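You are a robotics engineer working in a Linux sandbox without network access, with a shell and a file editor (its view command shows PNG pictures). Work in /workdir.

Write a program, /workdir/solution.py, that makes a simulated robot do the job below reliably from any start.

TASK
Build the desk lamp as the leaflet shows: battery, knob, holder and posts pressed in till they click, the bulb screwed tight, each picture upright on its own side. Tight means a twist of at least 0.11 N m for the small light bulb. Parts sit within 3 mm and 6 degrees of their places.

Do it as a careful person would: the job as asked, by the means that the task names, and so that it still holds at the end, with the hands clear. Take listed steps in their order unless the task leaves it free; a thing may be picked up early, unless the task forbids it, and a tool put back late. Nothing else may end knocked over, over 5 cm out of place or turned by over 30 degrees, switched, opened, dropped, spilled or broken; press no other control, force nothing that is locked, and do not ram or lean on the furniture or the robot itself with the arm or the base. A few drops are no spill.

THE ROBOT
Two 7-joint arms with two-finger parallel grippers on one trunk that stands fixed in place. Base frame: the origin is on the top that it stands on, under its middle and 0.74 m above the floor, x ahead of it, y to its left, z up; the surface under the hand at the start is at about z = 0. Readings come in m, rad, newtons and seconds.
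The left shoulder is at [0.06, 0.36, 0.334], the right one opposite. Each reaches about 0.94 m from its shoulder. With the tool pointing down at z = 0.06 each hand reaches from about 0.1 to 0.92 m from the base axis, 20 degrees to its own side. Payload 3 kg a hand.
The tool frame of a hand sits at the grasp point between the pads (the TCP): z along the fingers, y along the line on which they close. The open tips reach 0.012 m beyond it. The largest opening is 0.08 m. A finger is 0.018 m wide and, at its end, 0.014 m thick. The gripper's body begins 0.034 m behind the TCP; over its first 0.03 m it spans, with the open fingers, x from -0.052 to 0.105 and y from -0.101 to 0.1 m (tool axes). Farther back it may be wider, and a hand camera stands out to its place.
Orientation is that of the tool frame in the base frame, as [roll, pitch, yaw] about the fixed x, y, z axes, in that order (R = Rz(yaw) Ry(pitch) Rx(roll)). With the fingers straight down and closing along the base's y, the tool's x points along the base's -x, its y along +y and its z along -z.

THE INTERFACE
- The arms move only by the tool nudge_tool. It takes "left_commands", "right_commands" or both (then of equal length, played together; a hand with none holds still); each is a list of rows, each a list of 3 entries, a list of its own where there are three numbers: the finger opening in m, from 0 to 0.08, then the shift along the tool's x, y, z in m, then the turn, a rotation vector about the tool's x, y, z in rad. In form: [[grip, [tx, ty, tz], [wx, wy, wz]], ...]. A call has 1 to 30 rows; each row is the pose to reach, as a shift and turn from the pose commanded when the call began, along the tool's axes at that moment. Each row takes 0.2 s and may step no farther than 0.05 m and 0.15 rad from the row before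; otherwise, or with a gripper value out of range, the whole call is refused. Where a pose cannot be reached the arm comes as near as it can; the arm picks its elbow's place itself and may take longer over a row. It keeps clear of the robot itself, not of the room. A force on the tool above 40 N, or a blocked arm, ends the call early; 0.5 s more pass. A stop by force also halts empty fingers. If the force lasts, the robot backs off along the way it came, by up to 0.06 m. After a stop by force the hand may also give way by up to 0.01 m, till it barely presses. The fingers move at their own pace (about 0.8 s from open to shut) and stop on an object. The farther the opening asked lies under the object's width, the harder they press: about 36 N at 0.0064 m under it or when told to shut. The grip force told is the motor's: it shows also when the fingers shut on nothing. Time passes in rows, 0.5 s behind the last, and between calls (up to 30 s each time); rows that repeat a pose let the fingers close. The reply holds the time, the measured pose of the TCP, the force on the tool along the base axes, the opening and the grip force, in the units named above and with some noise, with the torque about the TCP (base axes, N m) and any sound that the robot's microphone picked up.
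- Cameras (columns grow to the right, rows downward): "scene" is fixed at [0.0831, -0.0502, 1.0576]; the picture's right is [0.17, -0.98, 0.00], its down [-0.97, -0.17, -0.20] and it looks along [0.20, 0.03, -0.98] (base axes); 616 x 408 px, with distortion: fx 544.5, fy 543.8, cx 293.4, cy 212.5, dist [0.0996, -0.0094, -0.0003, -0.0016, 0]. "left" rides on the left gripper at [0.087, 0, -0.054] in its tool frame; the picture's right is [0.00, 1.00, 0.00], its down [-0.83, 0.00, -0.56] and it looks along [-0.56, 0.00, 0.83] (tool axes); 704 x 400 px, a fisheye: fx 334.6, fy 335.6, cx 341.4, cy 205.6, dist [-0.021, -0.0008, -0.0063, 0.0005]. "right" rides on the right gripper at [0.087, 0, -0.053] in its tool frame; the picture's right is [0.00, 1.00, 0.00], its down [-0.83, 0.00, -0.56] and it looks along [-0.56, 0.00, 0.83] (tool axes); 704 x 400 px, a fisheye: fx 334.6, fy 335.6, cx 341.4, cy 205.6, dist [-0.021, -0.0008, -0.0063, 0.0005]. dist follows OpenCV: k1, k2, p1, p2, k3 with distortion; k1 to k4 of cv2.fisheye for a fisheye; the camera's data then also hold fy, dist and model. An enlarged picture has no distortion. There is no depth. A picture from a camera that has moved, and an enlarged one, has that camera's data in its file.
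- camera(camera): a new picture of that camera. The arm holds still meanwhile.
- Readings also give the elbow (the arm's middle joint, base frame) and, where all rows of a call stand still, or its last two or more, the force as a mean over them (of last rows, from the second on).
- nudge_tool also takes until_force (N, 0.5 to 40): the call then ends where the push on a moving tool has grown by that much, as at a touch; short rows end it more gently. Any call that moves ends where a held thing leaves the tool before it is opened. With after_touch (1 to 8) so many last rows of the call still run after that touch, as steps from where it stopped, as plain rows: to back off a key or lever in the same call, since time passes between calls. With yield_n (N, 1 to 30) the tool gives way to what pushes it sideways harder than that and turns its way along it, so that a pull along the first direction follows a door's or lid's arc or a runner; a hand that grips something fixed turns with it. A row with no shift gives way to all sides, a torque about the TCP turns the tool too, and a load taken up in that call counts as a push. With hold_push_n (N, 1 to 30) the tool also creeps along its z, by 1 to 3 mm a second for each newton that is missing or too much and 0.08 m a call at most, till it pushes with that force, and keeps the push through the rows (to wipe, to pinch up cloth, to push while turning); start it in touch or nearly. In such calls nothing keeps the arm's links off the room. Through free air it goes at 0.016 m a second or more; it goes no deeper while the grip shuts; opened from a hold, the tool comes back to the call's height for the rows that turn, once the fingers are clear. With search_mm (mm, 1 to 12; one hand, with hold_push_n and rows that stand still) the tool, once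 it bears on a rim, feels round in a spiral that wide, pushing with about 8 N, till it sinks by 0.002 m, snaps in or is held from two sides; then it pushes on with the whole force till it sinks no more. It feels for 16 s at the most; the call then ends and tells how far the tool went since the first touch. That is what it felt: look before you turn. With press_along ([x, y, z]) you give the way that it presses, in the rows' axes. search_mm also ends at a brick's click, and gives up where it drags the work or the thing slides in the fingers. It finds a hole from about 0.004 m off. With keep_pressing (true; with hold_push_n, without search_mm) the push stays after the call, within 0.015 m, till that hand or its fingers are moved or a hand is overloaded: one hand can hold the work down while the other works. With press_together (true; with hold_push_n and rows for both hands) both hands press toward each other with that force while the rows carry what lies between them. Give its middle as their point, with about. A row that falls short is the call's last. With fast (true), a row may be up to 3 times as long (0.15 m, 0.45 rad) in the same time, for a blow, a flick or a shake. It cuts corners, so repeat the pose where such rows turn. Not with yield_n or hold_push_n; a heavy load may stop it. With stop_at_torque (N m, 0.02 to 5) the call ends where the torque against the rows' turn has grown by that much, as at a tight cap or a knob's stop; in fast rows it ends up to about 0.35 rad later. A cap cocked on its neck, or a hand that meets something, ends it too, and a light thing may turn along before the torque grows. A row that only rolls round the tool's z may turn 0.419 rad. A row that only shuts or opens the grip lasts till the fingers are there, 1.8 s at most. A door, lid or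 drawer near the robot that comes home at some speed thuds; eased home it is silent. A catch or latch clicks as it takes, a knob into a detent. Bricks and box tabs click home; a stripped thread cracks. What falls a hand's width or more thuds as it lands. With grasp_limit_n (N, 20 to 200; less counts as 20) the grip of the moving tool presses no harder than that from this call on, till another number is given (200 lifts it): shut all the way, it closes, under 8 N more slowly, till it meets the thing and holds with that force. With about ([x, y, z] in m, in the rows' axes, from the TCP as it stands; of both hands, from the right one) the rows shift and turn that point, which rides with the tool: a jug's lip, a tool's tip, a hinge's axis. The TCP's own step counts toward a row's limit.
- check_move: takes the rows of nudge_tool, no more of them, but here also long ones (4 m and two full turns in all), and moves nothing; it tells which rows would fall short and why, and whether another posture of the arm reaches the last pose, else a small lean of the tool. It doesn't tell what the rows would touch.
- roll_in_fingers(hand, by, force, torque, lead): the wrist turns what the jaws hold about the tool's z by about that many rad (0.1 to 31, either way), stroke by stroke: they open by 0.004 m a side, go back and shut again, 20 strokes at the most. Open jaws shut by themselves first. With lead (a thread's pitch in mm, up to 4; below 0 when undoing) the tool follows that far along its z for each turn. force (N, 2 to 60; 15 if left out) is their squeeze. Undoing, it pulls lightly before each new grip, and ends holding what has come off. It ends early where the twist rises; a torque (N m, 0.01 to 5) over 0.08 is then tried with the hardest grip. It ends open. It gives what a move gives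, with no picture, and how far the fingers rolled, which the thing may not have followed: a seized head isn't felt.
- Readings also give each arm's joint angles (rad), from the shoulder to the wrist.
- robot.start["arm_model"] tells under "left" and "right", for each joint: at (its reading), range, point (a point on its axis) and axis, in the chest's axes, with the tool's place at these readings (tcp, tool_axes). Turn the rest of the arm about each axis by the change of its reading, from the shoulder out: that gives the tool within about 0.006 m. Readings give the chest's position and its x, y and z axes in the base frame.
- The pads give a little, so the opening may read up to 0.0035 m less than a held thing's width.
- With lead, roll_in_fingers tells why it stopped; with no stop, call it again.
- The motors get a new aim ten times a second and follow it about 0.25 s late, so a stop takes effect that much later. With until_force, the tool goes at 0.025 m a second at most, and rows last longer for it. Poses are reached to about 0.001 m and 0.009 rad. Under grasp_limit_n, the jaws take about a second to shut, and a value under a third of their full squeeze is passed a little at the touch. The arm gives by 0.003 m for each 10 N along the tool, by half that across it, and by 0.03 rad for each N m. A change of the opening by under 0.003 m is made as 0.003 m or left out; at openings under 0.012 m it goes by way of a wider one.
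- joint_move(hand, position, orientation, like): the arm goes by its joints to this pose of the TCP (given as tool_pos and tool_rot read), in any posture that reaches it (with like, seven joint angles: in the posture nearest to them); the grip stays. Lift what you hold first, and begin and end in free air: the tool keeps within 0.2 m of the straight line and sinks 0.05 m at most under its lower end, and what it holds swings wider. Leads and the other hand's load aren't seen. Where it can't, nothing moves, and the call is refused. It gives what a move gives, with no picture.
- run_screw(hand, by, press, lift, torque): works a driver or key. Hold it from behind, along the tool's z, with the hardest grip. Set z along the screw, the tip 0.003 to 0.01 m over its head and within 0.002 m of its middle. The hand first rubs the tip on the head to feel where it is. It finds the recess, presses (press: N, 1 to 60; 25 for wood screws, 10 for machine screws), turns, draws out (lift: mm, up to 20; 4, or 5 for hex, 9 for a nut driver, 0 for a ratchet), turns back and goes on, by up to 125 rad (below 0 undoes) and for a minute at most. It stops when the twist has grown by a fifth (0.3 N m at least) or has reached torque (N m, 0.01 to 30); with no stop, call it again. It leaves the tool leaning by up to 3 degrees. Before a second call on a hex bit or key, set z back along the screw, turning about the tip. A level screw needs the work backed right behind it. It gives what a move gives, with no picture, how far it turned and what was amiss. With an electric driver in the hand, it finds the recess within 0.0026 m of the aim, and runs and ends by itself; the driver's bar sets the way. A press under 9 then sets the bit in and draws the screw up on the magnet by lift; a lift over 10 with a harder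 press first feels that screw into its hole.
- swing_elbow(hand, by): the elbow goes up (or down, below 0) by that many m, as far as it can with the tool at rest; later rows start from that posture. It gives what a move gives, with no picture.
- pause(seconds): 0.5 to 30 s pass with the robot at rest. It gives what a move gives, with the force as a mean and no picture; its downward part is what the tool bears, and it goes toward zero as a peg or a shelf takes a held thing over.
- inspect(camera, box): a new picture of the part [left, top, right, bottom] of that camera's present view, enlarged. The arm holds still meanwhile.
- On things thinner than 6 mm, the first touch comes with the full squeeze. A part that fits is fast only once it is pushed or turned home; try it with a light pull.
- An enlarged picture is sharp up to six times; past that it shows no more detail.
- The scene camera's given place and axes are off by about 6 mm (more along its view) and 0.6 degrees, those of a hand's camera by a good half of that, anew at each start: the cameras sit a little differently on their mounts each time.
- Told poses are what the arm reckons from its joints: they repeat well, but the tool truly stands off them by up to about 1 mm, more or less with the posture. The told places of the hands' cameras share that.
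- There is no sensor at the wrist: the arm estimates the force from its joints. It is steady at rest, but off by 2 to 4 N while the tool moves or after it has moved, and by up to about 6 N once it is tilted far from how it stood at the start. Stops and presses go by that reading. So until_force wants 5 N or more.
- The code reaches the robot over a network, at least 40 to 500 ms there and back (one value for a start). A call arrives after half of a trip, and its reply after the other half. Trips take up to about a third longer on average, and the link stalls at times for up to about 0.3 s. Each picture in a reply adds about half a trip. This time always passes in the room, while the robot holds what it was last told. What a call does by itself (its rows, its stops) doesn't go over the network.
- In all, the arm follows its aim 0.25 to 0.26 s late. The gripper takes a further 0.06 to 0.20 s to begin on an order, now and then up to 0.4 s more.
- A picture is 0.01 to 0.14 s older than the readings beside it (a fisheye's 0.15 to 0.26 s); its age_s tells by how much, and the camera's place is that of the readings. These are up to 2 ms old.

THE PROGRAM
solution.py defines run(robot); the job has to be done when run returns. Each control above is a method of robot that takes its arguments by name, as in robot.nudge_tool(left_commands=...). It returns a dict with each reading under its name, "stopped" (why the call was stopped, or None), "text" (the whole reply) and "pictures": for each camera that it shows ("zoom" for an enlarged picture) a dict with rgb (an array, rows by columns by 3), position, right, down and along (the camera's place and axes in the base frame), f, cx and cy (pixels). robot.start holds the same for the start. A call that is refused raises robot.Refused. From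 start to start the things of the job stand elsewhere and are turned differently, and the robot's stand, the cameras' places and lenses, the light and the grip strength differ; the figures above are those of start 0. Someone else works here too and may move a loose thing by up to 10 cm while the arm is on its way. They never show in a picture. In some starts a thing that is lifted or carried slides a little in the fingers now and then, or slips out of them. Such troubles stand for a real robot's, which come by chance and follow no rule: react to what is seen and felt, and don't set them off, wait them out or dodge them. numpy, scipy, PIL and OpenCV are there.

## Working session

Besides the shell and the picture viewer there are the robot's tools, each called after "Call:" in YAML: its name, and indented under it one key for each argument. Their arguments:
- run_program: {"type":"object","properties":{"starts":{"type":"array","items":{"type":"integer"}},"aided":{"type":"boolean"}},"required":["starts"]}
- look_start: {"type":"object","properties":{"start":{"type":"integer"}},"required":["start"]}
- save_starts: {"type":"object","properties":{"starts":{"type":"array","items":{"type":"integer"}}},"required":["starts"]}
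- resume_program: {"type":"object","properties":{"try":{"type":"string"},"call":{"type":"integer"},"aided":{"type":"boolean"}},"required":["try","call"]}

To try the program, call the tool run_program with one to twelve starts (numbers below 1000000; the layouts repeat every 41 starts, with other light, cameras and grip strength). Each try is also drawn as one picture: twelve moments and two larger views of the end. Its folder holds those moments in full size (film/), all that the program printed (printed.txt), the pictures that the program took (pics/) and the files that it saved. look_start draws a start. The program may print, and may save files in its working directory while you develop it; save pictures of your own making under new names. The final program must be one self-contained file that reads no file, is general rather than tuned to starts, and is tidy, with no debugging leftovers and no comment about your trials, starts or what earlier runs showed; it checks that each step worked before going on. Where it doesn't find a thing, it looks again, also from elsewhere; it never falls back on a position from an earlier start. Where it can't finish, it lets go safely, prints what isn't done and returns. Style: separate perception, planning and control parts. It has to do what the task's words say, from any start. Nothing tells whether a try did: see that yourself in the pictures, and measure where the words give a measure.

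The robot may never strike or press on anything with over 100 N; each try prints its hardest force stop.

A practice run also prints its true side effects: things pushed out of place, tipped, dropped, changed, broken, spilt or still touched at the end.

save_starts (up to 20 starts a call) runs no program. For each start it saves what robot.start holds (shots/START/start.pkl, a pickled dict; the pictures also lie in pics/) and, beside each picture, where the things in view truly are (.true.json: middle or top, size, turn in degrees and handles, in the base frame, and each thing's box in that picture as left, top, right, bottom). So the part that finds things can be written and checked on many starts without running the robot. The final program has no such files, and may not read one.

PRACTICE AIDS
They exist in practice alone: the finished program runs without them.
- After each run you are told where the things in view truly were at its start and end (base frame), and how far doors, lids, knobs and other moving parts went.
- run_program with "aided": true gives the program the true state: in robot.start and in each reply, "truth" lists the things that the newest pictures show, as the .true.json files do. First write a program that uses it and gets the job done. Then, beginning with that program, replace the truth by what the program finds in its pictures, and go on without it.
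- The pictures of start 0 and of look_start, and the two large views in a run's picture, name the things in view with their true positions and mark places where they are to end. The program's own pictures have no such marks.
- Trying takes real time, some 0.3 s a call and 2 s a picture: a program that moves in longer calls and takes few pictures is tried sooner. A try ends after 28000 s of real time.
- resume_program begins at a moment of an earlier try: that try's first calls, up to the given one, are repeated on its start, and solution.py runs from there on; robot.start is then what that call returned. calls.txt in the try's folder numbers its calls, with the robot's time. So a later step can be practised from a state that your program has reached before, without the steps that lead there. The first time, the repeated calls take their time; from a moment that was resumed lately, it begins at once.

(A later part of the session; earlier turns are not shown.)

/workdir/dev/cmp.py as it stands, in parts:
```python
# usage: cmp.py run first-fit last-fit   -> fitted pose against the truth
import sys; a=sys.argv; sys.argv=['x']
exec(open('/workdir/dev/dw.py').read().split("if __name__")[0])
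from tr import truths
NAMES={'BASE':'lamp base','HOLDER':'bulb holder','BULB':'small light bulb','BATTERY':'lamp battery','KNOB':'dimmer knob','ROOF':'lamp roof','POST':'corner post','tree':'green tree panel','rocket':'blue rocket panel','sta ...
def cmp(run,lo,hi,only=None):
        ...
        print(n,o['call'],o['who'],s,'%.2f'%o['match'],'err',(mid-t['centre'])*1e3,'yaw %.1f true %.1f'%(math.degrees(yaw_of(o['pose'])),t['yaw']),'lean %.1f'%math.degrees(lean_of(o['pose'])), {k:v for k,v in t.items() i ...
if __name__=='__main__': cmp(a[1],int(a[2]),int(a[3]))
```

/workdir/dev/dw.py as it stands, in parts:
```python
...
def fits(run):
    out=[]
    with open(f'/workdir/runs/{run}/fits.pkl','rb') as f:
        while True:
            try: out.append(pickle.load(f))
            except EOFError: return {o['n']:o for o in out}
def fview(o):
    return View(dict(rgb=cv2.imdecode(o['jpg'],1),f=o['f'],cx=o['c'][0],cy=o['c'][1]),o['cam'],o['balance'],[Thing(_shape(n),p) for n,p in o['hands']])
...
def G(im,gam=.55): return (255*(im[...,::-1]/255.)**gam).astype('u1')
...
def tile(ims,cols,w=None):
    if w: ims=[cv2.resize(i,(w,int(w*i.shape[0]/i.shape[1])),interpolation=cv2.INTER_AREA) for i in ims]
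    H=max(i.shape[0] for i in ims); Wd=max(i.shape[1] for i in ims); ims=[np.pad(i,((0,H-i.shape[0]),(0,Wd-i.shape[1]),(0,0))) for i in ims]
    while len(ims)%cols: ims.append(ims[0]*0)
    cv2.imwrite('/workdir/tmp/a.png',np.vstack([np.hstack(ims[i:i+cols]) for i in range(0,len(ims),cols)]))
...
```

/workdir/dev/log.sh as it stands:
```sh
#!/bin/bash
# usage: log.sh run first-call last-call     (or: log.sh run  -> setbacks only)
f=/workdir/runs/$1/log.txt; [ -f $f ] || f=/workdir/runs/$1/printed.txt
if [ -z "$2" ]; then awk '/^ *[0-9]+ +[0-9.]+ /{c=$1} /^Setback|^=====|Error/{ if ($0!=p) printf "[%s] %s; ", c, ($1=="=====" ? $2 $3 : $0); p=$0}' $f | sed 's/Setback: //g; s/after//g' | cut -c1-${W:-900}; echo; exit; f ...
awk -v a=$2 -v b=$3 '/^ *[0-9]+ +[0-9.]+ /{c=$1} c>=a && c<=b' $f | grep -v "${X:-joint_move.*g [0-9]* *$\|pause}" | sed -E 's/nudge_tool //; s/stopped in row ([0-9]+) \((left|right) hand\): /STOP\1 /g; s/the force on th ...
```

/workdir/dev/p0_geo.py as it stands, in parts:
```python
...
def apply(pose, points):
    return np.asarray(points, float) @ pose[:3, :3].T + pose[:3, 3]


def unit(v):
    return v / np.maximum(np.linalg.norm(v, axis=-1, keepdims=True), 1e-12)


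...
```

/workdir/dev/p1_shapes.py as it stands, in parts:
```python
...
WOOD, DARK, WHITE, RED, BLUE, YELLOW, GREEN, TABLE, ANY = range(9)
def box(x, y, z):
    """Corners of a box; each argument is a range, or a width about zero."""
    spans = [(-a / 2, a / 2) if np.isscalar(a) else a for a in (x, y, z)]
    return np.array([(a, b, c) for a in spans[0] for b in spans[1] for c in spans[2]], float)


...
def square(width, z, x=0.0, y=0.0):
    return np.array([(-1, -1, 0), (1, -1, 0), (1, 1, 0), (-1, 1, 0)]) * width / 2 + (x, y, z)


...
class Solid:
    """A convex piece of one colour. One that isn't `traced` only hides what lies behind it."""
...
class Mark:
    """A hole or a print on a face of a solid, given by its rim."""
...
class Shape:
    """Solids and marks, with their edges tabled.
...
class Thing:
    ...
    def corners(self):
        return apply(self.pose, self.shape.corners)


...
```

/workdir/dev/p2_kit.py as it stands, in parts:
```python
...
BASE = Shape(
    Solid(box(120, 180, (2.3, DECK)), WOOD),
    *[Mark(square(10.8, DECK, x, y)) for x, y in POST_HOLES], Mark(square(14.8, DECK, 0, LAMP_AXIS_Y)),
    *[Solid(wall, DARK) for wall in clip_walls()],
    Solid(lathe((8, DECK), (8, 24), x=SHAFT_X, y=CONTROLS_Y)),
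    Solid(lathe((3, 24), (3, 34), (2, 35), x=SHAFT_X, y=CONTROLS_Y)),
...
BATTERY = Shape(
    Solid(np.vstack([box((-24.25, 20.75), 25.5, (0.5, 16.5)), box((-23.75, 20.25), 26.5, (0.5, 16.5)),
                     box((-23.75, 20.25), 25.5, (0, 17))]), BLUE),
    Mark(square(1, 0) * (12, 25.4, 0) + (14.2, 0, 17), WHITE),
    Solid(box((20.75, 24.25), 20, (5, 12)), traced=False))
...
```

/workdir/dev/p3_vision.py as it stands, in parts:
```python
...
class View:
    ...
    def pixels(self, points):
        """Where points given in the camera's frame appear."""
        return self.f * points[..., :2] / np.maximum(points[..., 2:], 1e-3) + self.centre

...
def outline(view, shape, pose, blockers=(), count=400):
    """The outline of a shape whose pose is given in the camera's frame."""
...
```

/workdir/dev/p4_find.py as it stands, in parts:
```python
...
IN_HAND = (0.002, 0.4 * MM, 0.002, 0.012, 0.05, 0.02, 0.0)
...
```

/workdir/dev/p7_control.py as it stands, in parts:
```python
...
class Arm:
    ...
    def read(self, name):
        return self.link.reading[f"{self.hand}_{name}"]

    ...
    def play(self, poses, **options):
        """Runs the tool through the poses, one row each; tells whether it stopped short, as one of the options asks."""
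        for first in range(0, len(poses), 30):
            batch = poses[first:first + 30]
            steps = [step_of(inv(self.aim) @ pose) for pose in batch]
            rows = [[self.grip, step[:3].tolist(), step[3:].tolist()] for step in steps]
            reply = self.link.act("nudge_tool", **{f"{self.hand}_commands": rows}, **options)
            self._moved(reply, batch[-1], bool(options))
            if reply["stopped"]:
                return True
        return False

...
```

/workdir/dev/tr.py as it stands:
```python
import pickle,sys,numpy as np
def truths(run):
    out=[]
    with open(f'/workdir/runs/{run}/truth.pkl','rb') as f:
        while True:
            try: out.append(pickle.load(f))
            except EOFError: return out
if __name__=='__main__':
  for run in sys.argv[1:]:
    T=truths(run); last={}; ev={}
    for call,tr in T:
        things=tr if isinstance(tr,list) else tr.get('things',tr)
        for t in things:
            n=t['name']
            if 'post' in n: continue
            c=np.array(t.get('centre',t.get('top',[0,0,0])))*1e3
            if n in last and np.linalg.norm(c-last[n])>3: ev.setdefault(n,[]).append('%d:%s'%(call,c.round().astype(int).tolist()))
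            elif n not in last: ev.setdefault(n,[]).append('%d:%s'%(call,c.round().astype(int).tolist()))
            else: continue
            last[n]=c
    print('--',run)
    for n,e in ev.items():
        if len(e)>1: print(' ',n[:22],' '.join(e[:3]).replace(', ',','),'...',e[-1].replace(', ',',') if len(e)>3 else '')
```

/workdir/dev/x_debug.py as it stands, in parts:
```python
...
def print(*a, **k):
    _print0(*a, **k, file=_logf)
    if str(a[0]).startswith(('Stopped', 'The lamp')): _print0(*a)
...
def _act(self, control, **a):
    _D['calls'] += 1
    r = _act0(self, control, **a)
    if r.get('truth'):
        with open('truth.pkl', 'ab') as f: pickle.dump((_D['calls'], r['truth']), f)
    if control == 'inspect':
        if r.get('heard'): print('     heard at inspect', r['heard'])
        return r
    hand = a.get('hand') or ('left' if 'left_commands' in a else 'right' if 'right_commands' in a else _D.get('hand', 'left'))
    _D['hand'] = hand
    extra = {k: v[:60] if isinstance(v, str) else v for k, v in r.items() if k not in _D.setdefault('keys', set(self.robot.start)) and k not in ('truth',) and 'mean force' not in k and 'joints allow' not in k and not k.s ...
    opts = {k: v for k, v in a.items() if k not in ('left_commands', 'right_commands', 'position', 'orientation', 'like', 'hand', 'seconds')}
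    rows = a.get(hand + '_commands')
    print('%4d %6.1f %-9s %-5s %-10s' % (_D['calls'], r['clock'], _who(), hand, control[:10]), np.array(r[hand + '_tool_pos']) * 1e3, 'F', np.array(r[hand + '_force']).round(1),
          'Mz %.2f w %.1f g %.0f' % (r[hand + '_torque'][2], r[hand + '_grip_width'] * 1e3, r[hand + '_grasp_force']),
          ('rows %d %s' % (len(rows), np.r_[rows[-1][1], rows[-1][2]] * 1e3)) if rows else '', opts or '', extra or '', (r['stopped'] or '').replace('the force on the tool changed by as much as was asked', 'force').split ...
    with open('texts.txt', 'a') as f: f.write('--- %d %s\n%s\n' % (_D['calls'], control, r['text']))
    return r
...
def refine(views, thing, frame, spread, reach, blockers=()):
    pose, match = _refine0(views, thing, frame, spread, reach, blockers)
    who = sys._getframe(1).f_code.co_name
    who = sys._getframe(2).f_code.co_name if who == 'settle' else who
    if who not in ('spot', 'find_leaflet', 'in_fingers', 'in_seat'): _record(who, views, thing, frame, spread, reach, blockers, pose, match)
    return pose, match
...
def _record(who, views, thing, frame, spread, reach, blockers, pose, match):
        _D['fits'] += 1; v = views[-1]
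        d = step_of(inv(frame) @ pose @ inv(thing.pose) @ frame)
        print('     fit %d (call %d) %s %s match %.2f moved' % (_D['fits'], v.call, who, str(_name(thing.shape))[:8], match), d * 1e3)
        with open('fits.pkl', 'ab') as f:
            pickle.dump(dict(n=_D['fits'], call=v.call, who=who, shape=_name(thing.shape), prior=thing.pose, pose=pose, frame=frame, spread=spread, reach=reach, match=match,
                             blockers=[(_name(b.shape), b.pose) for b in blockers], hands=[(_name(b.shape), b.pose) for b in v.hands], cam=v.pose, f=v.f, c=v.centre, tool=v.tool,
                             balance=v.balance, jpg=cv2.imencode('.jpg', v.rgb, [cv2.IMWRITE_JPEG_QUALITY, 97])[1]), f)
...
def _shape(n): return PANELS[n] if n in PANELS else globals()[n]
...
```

```bash
cd /workdir/dev; cat > rel.py <<'EOF'
# relative error (held part less base) in the tool frame, from the truth
import sys; runs=sys.argv[1:]; sys.argv=['x','','','']
exec(open('/workdir/dev/cmp.py').read().split("if __name__=='__main__': cmp")[0].replace('a=sys.argv;','a=[];'))
import collections; R=collections.defaultdict(list)
for run in runs:
    try: F=fits(run); T=dict(truths(run))
    except Exception as e: continue
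    def err(o):
        s=o['shape'] if isinstance(o['shape'],str) else 'BASE'; tr=T.get(o['call']) or []; tr=tr if isinstance(tr,list) else tr.get('things',tr)
        mid=apply(o['pose'],_shape(s).middle); c=[t for t in tr if t['name']==NAMES.get(s)]
        if not c: return s,None
        t=min(c,key=lambda t:np.linalg.norm(np.array(t['centre'])-mid)); return s,(mid-t['centre'])*1e3-([0,0,.65] if s=='BASE' else 0)
    per=collections.defaultdict(list)
    for n,o in F.items():
        p=F.get(n-1)
        if o['who']=='gauge' and p and p['who']=='locate' and o['call']-p['call']<=1 and p['match']>.5 and o['match']>.4:
            s,e=err(o); sb,eb=err(p)
            if sb=='BASE' and e is not None and eb is not None:
                Rt=o['tool'][:3,:3]; k=s+('L' if s=='BATTERY' and abs((inv(o['tool'])@o['pose'])[1,0])>.7 else '')
                per[k,o['tool'][1,3]>9].append(np.r_[e@Rt,eb@Rt])
    for (k,_),v in per.items(): R[k].append((run,np.mean(v,0),len(v)))
for k,v in R.items():
    print(k)
    for run,m,n in v: print('   ',run,n,'part',m[:3].round(1),'base',m[3:].round(1),'rel',(m[:3]-m[3:]).round(1))
EOF
python3 rel.py 015_start{1,2,3,4,5} 020_start{0,1,2,3}
```

```text
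BATTERY
    015_start1 1 part [-1.6 -0.4 -0.3] base [-0.6  0.5 -0.3] rel [-1. -1.  0.]
    015_start2 2 part [-0.7 -1.3  0.6] base [ 0.4 -0.7 -0.3] rel [-1.1 -0.6  0.9]
    015_start3 2 part [-0.9  0.9  0.4] base [-0.2  1.   0.1] rel [-0.7 -0.1  0.4]
    015_start4 2 part [-0.6 -0.1  0.5] base [ 0.3 -0.1  0.4] rel [-0.9  0.   0.1]
    015_start5 2 part [-1.4 -1.   0.4] base [ 0.5 -1.6  0.2] rel [-1.9  0.6  0.2]
KNOB
    015_start1 2 part [ 0.5 -0.1 -1.3] base [ 1.3 -0.9 -0.6] rel [-0.8  0.8 -0.7]
    015_start2 2 part [ 0.5 -0.5 -0.4] base [ 0.8 -0.6 -0.2] rel [-0.3  0.1 -0.2]
    015_start4 2 part [-0.1 -0.  -0.2] base [-0.7 -0.5  0. ] rel [ 0.7  0.4 -0.3]
    015_start5 2 part [ 0.8  0.3 -0.2] base [-0.2  0.7 -0.8] rel [ 1.  -0.4  0.6]
    020_start1 2 part [-0.1  0.4  0. ] base [-0.4 -0.1  0.3] rel [ 0.3  0.4 -0.3]
    020_start2 2 part [ 0.8 -0.4 -0.4] base [-0.  -0.9 -0.2] rel [ 0.8  0.4 -0.1]
HOLDER
    015_start1 2 part [ 0.1  0.6 -0.6] base [ 0.1  0.6 -0.3] rel [-0.1  0.1 -0.3]
    015_start2 2 part [-0.3 -0.2 -0.5] base [-0.1 -0.5 -0.1] rel [-0.3  0.3 -0.5]
    015_start4 2 part [0.5 0.1 0.1] base [-0.1  0.4  0.3] rel [ 0.6 -0.2 -0.2]
    015_start5 2 part [ 0.4 -1.1 -0.2] base [ 0.3 -0.7  0.1] rel [ 0.1 -0.5 -0.3]
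    020_start1 2 part [-0.2  0.4  0.1] base [0.  0.  0.1] rel [-0.2  0.4 -0. ]
    020_start2 5 part [ 0.6  0.2 -0.5] base [ 0.3  0.2 -0.1] rel [ 0.4  0.  -0.4]
BULB
    015_start4 2 part [ 1.7  0.2 -2.2] base [-0.1  0.1  0.4] rel [ 1.8  0.1 -2.6]
    015_start5 2 part [-0.5  0.5 -0.4] base [0.2 0.4 0. ] rel [-0.7  0.  -0.4]
    020_start1 2 part [ 0.6  0.1 -0.5] base [ 0.1  0.6 -0.1] rel [ 0.5 -0.5 -0.4]
    020_start2 2 part [-0.3 -0.9 -0.3] base [-0.9 -1.6  0.2] rel [ 0.6  0.7 -0.5]
POST
    015_start4 8 part [ 0.4  0.1 -0.4] base [ 0.6  0.6 -0.2] rel [-0.1 -0.4 -0.2]
    015_start5 8 part [ 0.8 -0.4 -0.2] base [ 0.6 -0.5  0.2] rel [ 0.2  0.1 -0.4]
BATTERYL
    020_start0 32 part [-0.8  0.2  0.2] base [-0.1  0.3  0.1] rel [-0.6 -0.   0.1]
    020_start1 2 part [-0.7  0.4  0.7] base [ 0.4  0.6 -0.1] rel [-1.1 -0.3  0.8]
    020_start2 2 part [-1.3 -0.1  0.2] base [-0.3 -0.1 -0.2] rel [-1.  -0.1  0.4]
    020_start3 25 part [-0.3  0.3  0.2] base [ 0.5  0.4 -0.1] rel [-0.7 -0.1  0.3]
```

```bash
cd /workdir/dev; cat > /tmp/z.py <<'EOF'
import sys; sys.argv=['x']
exec(open('/workdir/dev/dw.py').read().split("if __name__")[0])
ims=[]
for run,n in (('020_start3',14),('015_start4',14),('020_start1',10),('015_start5',14)):
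    F=fits(run); o=F[n]
    if o['shape']!='BATTERY': o=[f for f in F.values() if f['shape']=='BATTERY'][-2]
    v=fview(o); im=G(v.rgb).copy(); L=outline(v,BATTERY,inv(v.pose)@o['pose'],[],150)
    for p,r in zip(L.pixels,L.rim): cv2.circle(im,tuple((p*16).round().astype(int)),12,(0,255,255) if r else (255,0,255),-1,cv2.LINE_AA,4)
    lo=np.maximum(L.pixels.min(0)-25,0).astype(int); hi=(L.pixels.max(0)+25).astype(int); im=im[lo[1]:hi[1],lo[0]:hi[0]]; k=min(760/im.shape[1],520/im.shape[0]); ims.append(cv2.resize(im,None,fx=k,fy=k))
tile(ims,2)
EOF
python3 /tmp/z.py
```

```text
(no output)
```

View /workdir/tmp/a.png

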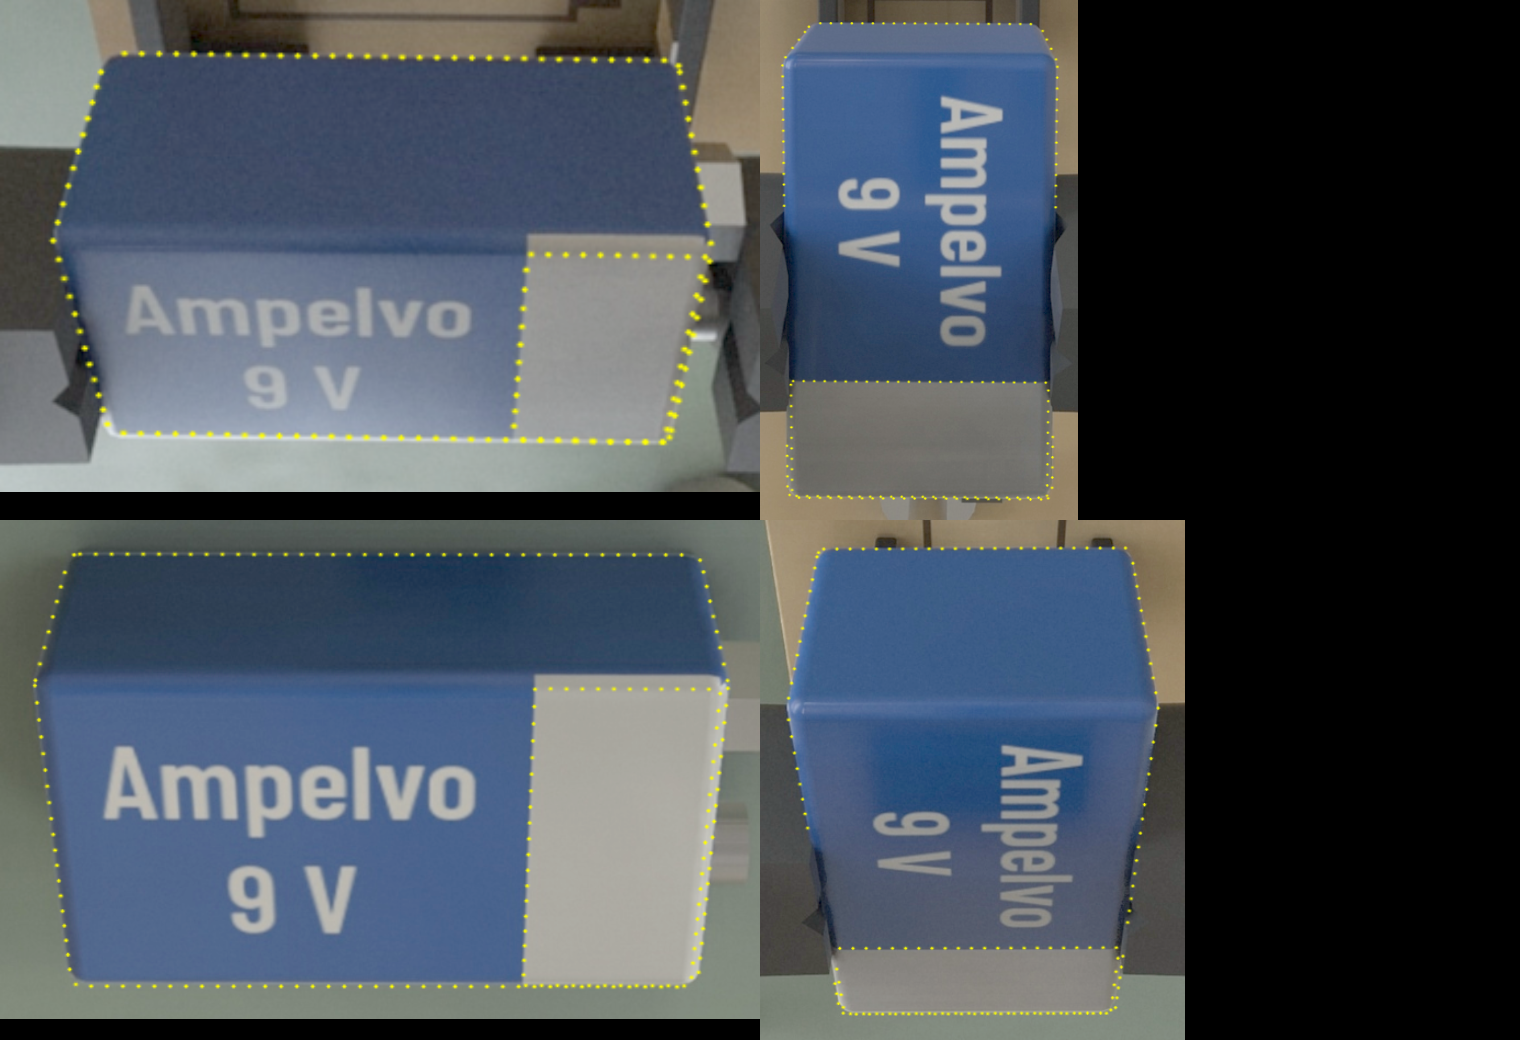

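```bash
cd /workdir/dev; cat > /tmp/z.py <<'EOF'
import sys; sys.argv=['x','','','']
exec(open('/workdir/dev/cmp.py').read().split("if __name__=='__main__': cmp")[0].replace('a=sys.argv;','a=[];'))
def rounded(corners,r):
    d=unit(np.array([(x,y,z) for x in(-1,0,1) for y in (-1,0,1) for z in(-1,0,1) if x or y or z],float))
    inner=corners-r*np.sign(corners-corners.mean(0))
    return (inner[:,None]+r*d).reshape(-1,3)
data=[]
for run in ['015_start%d'%k for k in range(1,6)]+['020_start%d'%k for k in range(4)]:
    F=fits(run); T=dict(truths(run)); k=0
    def tru(o,name):
        tr=T.get(o['call']) or []; return np.array([t for t in tr if t['name']==name][0]['centre'])
    for n,o in F.items():
        p=F.get(n-1)
        if o['who']=='gauge' and o['shape']=='BATTERY' and p['who']=='locate' and p['match']>.5 and k<3:
            k+=1; eb=(apply(p['pose'],BASE.middle)-tru(p,'lamp base'))*1e3-[0,0,.65]
            data.append((fview(o),o,tru(o,'lamp battery'),eb,abs((inv(o['tool'])@o['pose'])[1,0])>.7))
for r,w in ((.8,25.4),(1.2,24.2),(1.5,23.6),(2.,22.6)):
  for traced in (True,False):
    S=Shape(Solid(rounded(box((-24.25,20.75),26.5,(0,17)),r),BLUE),Mark(square(1,0)*(12.5-r,w,0)+(14.45-r/2,0,17),WHITE,traced),Solid(box((20.75,24.25),20,(5,12)),traced=False))
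    E=[];M=[]
    for v,o,t,eb,L in data:
        pose,m=refine([v],Thing(S,o['pose']),o['tool'],IN_HAND,.001); E.append(np.r_[((apply(pose,S.middle)-t)*1e3-eb)@o['tool'][:3,:3],L]); M.append(m)
    E=np.array(E); print(r,traced,'W',E[E[:,3]==0,:3].mean(0),'L',E[E[:,3]==1,:3].mean(0),'sd',E[:,:3].std(0),'match %.2f'%np.mean(M))
EOF
OMP_NUM_THREADS=1 python3 /tmp/z.py
```

```text
Traceback (most recent call last):
  File "/tmp/z.py", line 2, in <module>
    exec(open('/workdir/dev/cmp.py').read().split("if __name__=='__main__': cmp")[0].replace('a=sys.argv;','a=[];'))
    ~~~~^^^^^^^^^^^^^^^^^^^^^^^^^^^^^^^^^^^^^^^^^^^^^^^^^^^^^^^^^^^^^^^^^^^^^^^^^^^^^^^^^^^^^^^^^^^^^^^^^^^^^^^^^^^^
  File "<string>", line 4, in <module>
ModuleNotFoundError: No module named 'tr'
```

```bash
cd /workdir/dev; PYTHONPATH=. OMP_NUM_THREADS=1 python3 /tmp/z.py
```

```text
Traceback (most recent call last):
  File "/tmp/z.py", line 2, in <module>
    exec(open('/workdir/dev/cmp.py').read().split("if __name__=='__main__': cmp")[0].replace('a=sys.argv;','a=[];'))
    ~~~~^^^^^^^^^^^^^^^^^^^^^^^^^^^^^^^^^^^^^^^^^^^^^^^^^^^^^^^^^^^^^^^^^^^^^^^^^^^^^^^^^^^^^^^^^^^^^^^^^^^^^^^^^^^^
  File "<string>", line 3, in <module>
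  File "<string>", line 2, in <module>
  File "<string>", line 5, in <module>
ModuleNotFoundError: No module named 'cv2'
```

```bash
cd /workdir/dev; sed -i '1s/^import sys;/import sys; sys.path.insert(0,"\/workdir\/dev");/' /tmp/z.py; OMP_NUM_THREADS=1 python3 /tmp/z.py
```

```text
0.8 True W [-0.87 -0.2  -0.14] L [-0.82  0.03  0.15] sd [0.4  0.44 0.73] match 0.71
0.8 False W [-1.   -0.21 -0.  ] L [-0.88  0.03  0.21] sd [0.37 0.45 0.62] match 0.74
1.2 True W [-0.52 -0.21 -0.4 ] L [-0.4   0.02 -0.11] sd [0.39 0.44 0.7 ] match 0.68
1.2 False W [-0.52 -0.21 -0.3 ] L [-0.41  0.03 -0.1 ] sd [0.36 0.45 0.58] match 0.73
1.5 True W [-0.15 -0.2  -0.64] L [-0.07  0.02 -0.31] sd [0.39 0.45 0.66] match 0.68
1.5 False W [-0.17 -0.21 -0.54] L [-0.06  0.03 -0.32] sd [0.36 0.45 0.55] match 0.74
2.0 True W [ 0.25 -0.21 -0.77] L [ 0.48  0.01 -0.66] sd [0.41 0.45 0.51] match 0.67
2.0 False W [ 0.38 -0.21 -0.85] L [ 0.5   0.03 -0.67] sd [0.36 0.44 0.44] match 0.74
```

```bash
cd /workdir/dev; for r in 015_start4 015_start5 015_start1 020_start1 020_start2; do echo $r; f=../runs/$r/log.txt; [ -f $f ] || f=../runs/$r/printed.txt; awk '/^===== knob/,/^===== tree/' $f | grep -E "^=====|stopped in row|snap|search_mm" | grep -E "^=====| (insert|seat) " | sed -E "s/nudge_tool //; s/ +/ /g; s/.stops so far[^}]*//; s/Mz.*rows [0-9]+ \[[^]]*\]//; s/'press_along[^}]*//; s/after call.*//; s/stopped in row/STOP/; s/.(left|right) hand.://" | cut -c1-130 | awk '/^=====/{printf "\n%s %s:", $2,$3; next} {$2="";$3="";$4=""; printf " | %s", $0}' | cut -c1-420; echo; done
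```

```text
015_start4

knob : | 132    [245.2 88.6 40.7] F [ 0.9 -0.6 2.8] {'until_force': 8.0} STOP 1 force | 134    [246. 89.3 37.8] F [-4.8 -7.9 30.5] {'until_force': 32.0} {'heard': 'snap'}
holder : | 232    [333.1 128.3 47.7] F [ 0.5 -0.4 -1.4] {'until_force': 8.0} STOP 1 force | 234    [333. 128.1 42.8] F [-3.2 0.7 1.2] {'until_force': 32.0} {'heard': 'snap'} STOP 9 force
bulb : | 309    [329.9 129. 86.5] F [-2.3 -1.2 2.5] {'until_force': 8.0} STOP 1 force
post 1: | 421    [372. 168.4 120.9] F [-0.3 -1.3 2.1] {'until_force': 8.0} STOP 1 force | 423    [372.6 168.4 119.8] F [-0.2 0.9 3. ] {'until_force': 32.0} {'heard': 'snap'} STOP 7 force
post 2: | 458    [372.3 88.2 120. ] F [ 0.2 -1. -1.9] {'until_force': 8.0} {'heard': 'snap'} STOP 1 force
post 3: | 492    [292.9 169.2 121.5] F [ 0.3 -2. 1.7] {'until_force': 8.0} STOP 1 force | 494    [292.6 169.4 120.4] F [-1.3 -6.5 29.4] {'until_force': 32.0} {'heard': 'snap'}
post 4: | 528    [292.4 88.3 121.6] F [ 1.1 -1.6 3.3] {'until_force': 8.0} STOP 1 force | 530    [292.7 88.8 120.4] F [ -3.7 -11.6 31.1] {'until_force': 32.0} {'heard': 'snap'}
tree :

015_start5

knob : | 130    [230.3 40.7 39.3] F [ 1.2 -2. 0.6] {'until_force': 8.0} {'heard': 'snap'} STOP 1 force
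holder : | 193    [320.5 71.2 47.6] F [ 2. -0.8 -0.8] {'until_force': 8.0} STOP 1 force | 195    [320.7 71.3 42.7] F [ -6.4 -10. 29.2] {'until_force': 32.0} {'heard': 'snap'}
bulb : | 247    [320.7 71.1 84.7] F [0.2 0.2 0.2] {'until_force': 8.0} STOP 1 force
post 1: | 349    [364.3 109.2 120.9] F [ 0. 0.3 -2.3] {'until_force': 8.0} {'heard': 'snap'} STOP 1 force
post 2: | 385    [358.2 28.3 121.2] F [ 2.4 -0.6 0. ] {'until_force': 8.0} STOP 1 force | 387    [358.9 28. 120. ] F [ 2.3 -1.4 1.2] {'until_force': 32.0} {'heard': 'snap'} STOP 7 force
post 3: | 421    [283.7 112.6 129.7] F [ 2.2 -0.7 0.9] {'until_force': 8.0} STOP 1 force | 423    [284. 112.4 120.3] F [-1.8 -8.2 29. ] {'until_force': 32.0} {'heard': 'snap'}
post 4: | 457    [278.7 33. 119.8] F [ 1.7 -1.2 -0.6] {'until_force': 8.0} {'heard': 'snap'} STOP 1 force
tree :

015_start1

knob : | 134    [317. 119.1 43.1] F [-0.2 1.2 1.2] {'until_force': 8.0} STOP 1 force | 136    [318.4 118. 37.8] F [-7. 6.3 26.5] {'until_force': 32.0} {'heard': 'snap'}
holder : | 224    [234.3 72.2 48.9] F [ 2.4 -0.2 -5.8] {'until_force': 8.0} STOP 1 force | 226    [234.5 72.2 42.3] F [-3. -7.6 22. ] {'until_force': 32.0} {'heard': 'snap'}
bulb :

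020_start1

knob : | 158    [315.4 121.3 48.8] F [-0.8 0.7 -1.7] {'until_force': 8.0} {} STOP 1 force | 159    [318.6 122.6 38.6] F [-1. 2.3 7.6] {'hold_push_n': 28.0, 'search_mm': 2.5, } {'the left tool went since th
holder : | 218    [235.5 75.9 49.4] F [ 1.8 -0.3 -3.1] {'until_force': 8.0} {} STOP 1 force | 220    [236.1 76.7 45.6] F [ 1.7 1.2 -2.4] {'until_force': 32.0} {} STOP 10 force
bulb : | 324    [233.6 76.1 84.7] F [ 1.1 -1.1 -0.2] {'until_force': 8.0} {} STOP 1 force
end :

020_start2

knob : | 146    [466.8 103.7 39.1] F [ 0.9 1.3 -0.9] {'until_force': 8.0} {'heard': 'snap', } STOP 1 force
holder : | 242    [371.9 101.6 56. ] F [ 2.1 1.4 -0.2] {'until_force': 8.0} {} STOP 1 force | 243    [369.1 94.9 55.6] F [-3.5 9.2 6.7] {'hold_push_n': 28.0, 'search_mm': 2.5, } {'the right tool went since | 276    [366.9 85.2 55.5] F [-0.8 2.7 -0.6] {'until_force': 8.0} {} STOP 1 force | 277    [365.4 83.9 45.3] F [-0.6 3.1 2.3] {'hold_push_n': 28.0, 'search_mm': 2.5, } {'the right tool went since
bulb : | 359    [365. 84.6 84.3] F [-1.2 3. 0.1] {'until_force': 8.0} {} STOP 1 force
end :
```

```bash
cd /workdir/dev; sed -i "s/and not k.startswith('stopped')}/and not k.startswith('stop')}/" x_debug.py; W=200 ./log.sh 020_start1 144 164 | sed "s/{'stops so far[^}]*}//" | grep -v joint_move; python3 cmp.py 020_start1 17 28; awk '/^--- 159 /,/^--- 160 /' ../runs/020_start1/texts.txt | tail -n +19 | cut -c1-400;  awk '/^--- 243 /,/^--- 244 /' ../runs/020_start2/texts.txt | tail -n +19 | cut -c1-400
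```

```text
 fit 21 (call 145) locate BASE match 0.74 moved [0.02 -0.0 -0.3 -2.7 -2.0 -0.9]
 fit 22 (call 146) gauge KNOB match 0.95 moved [-0.03 -0.0 0.0 0.5 0.6 -0.1]
 147 286.0 line_up left [314.8 120.9 57. ] F [-1. 0.7 0.7] Mz 0.37 w 21.6 g 32 rows 1 [0.07 0.1 7.6 -5.3 0.7 -2.3] {'uf': 8.0}  
 149 288.2 home_in left [315.7 121.4 57. ] F [-1.6 0.8 0.9] Mz 0.27 w 21.6 g 32 rows 1 [-0.05 0.4 0.0 1.8 3.7 -1.3]  
 150 289.9 home_in left [315.7 121.2 51.2] F [-0.3 0.6 0.7] Mz 0.27 w 21.6 g 32 rows 5 [0.01 -0.0 6. -0. -0. -0. ]  
 152 292.7 home_in left [315.6 121.4 51.5] F [-1.4 0.5 0.6] Mz 0.17 w 21.6 g 32 rows 5 [0.15 -0.3 -0. 0. -0. -0. ]  
 154 295.5 home_in left [314.8 121. 51.1] F [-1.3 0.9 -0.3] Mz 0.15 w 21.6 g 32 rows 5 [-0.05 -0.3 -0. 0. -0. -0. ]  
 156 298.4 home_in left [315.5 121.2 51.4] F [-1.1 2.2 0.5] Mz 0.14 w 21.6 g 32 rows 5 [-0.14 0.2 0. 0. -0. -0. ]  
 158 300.7 insert left [315.4 121.3 48.8] F [-0.8 0.7 -1.7] Mz 0.06 w 21.6 g 32 rows 1 [0.02 -0.0 15. 0. -0. -0. ] {'uf': 8.0}  STOP1 force
 159 318.6 insert left [318.6 122.6 38.6] F [-1. 2.3 7.6] Mz 0.22 w 21.4 g 32 rows 5 [0. 0. 0. -0. 0. 0.] {'hold_push_n': 28.0, 'search_mm': 2.5, 'press_along': [-0.003999989333341867, -0.001592640175
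 161 320.6 relax left [319. 121.9 35.4] F [-14.5 -2. 28.7] Mz 0.21 w 21.6 g 32 rows 1 [-1.06 3.2 10.2 -4.0 -6.0 22.9]  
 162 322.1 let_go left [318.9 122.2 35.1] F [-0.8 1.7 0.3] Mz 0.07 w 32.5 g 0 rows 1 [-0. 0. 0. 0. -0. 0.]  
 163 323.4 let_go left [321.1 124.5 87.1] F [-0.4 0.7 -1. ] Mz -0.03 w 32.5 g 0 rows 3 [-0.12 0.3 -60. 0. -0. 0. ]  
 fit 23 (call 165) locate BASE match 0.81 moved [2.06 2.7 -0.3 -1.9 -1.6 -23.2 ]
 fit 24 (call 166) confirm KNOB match 0.93 moved [0.2 0.14 1.0 -7.4 8.3 -0.0]
===== holder after call 166 cpu 55 real 355
17 120 confirm BATTERY 0.72 err [ 0.25  0.47 -0.69] yaw 98.8 true 99.0 lean 1.6 
18 129 locate KNOB 0.93 err [ 0.19 -0.77 -0.14] yaw 0.8 true 165.0 lean 0.1 
19 141 locate BASE 0.79 err [ 0.2  -0.33  0.4 ] yaw 99.0 true 99.0 lean 0.1 
20 142 gauge KNOB 0.95 err [-0.09  0.18 -0.06] yaw 38.9 true -157.0 lean 0.2 
21 145 locate BASE 0.74 err [ 0.24 -0.39  0.27] yaw 98.9 true 99.0 lean 0.2 
22 146 gauge KNOB 0.95 err [0.83 0.1  0.03] yaw 38.8 true -157.0 lean 0.4 
23 165 locate BASE 0.81 err [ 0.33 -0.71  0.31] yaw 97.6 true 97.0 lean 0.1 
24 166 confirm KNOB 0.93 err [0.11 0.01 0.46] yaw 37.6 true -160.0 lean 0.7 
25 172 locate HOLDER 0.86 err [0.41 0.31 0.31] yaw -102.8 true 105.0 lean 90.0 
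26 172 locate HOLDER 0.86 err [0.39 0.34 0.35] yaw -153.4 true 105.0 lean 90.0 
27 188 gauge HOLDER 0.56 err [-0.02 -0.   -0.11] yaw -111.2 true 68.0 lean 45.7 
28 189 taker HOLDER 0.69 err [-0.53  0.21  0.18] yaw -111.2 true 68.0 lean 45.5 
right_joint angles: [0.061, -0.92, 0.005, 2.482, 0.0, 1.578, 0.065]
right_elbow: [-0.1408, -0.3719, 0.5908]
left joints allow a turn about the tool's z of: [4.363, -3.142]
the left tool went since the first touch: [0.0025, 0.0018, -0.0012]
chest position: [-0.0, -0.0001, 0.3338]
chest axes: [[1.0, 0.0, 0.0001], [0.0, 1.0, 0.0], [-0.0001, 0.0, 1.0]]
heard: snap
stops so far: 1, the hardest at 42 N
--- 160 pause
right_joint angles: [0.867, 0.497, 0.098, 2.19, -0.077, 0.475, -2.84]
right_elbow: [0.198, -0.185, 0.5719]
right joints allow a turn about the tool's z of: [5.585, -1.396]
the right tool went since the first touch: [-0.0028, -0.0067, -0.0005]
chest position: [0.0, 0.0001, 0.3342]
chest axes: [[1.0, 0.0, 0.0001], [0.0, 1.0, 0.0], [-0.0001, 0.0, 1.0]]
stops so far: 1, the hardest at 42 N
--- 244 pause
```

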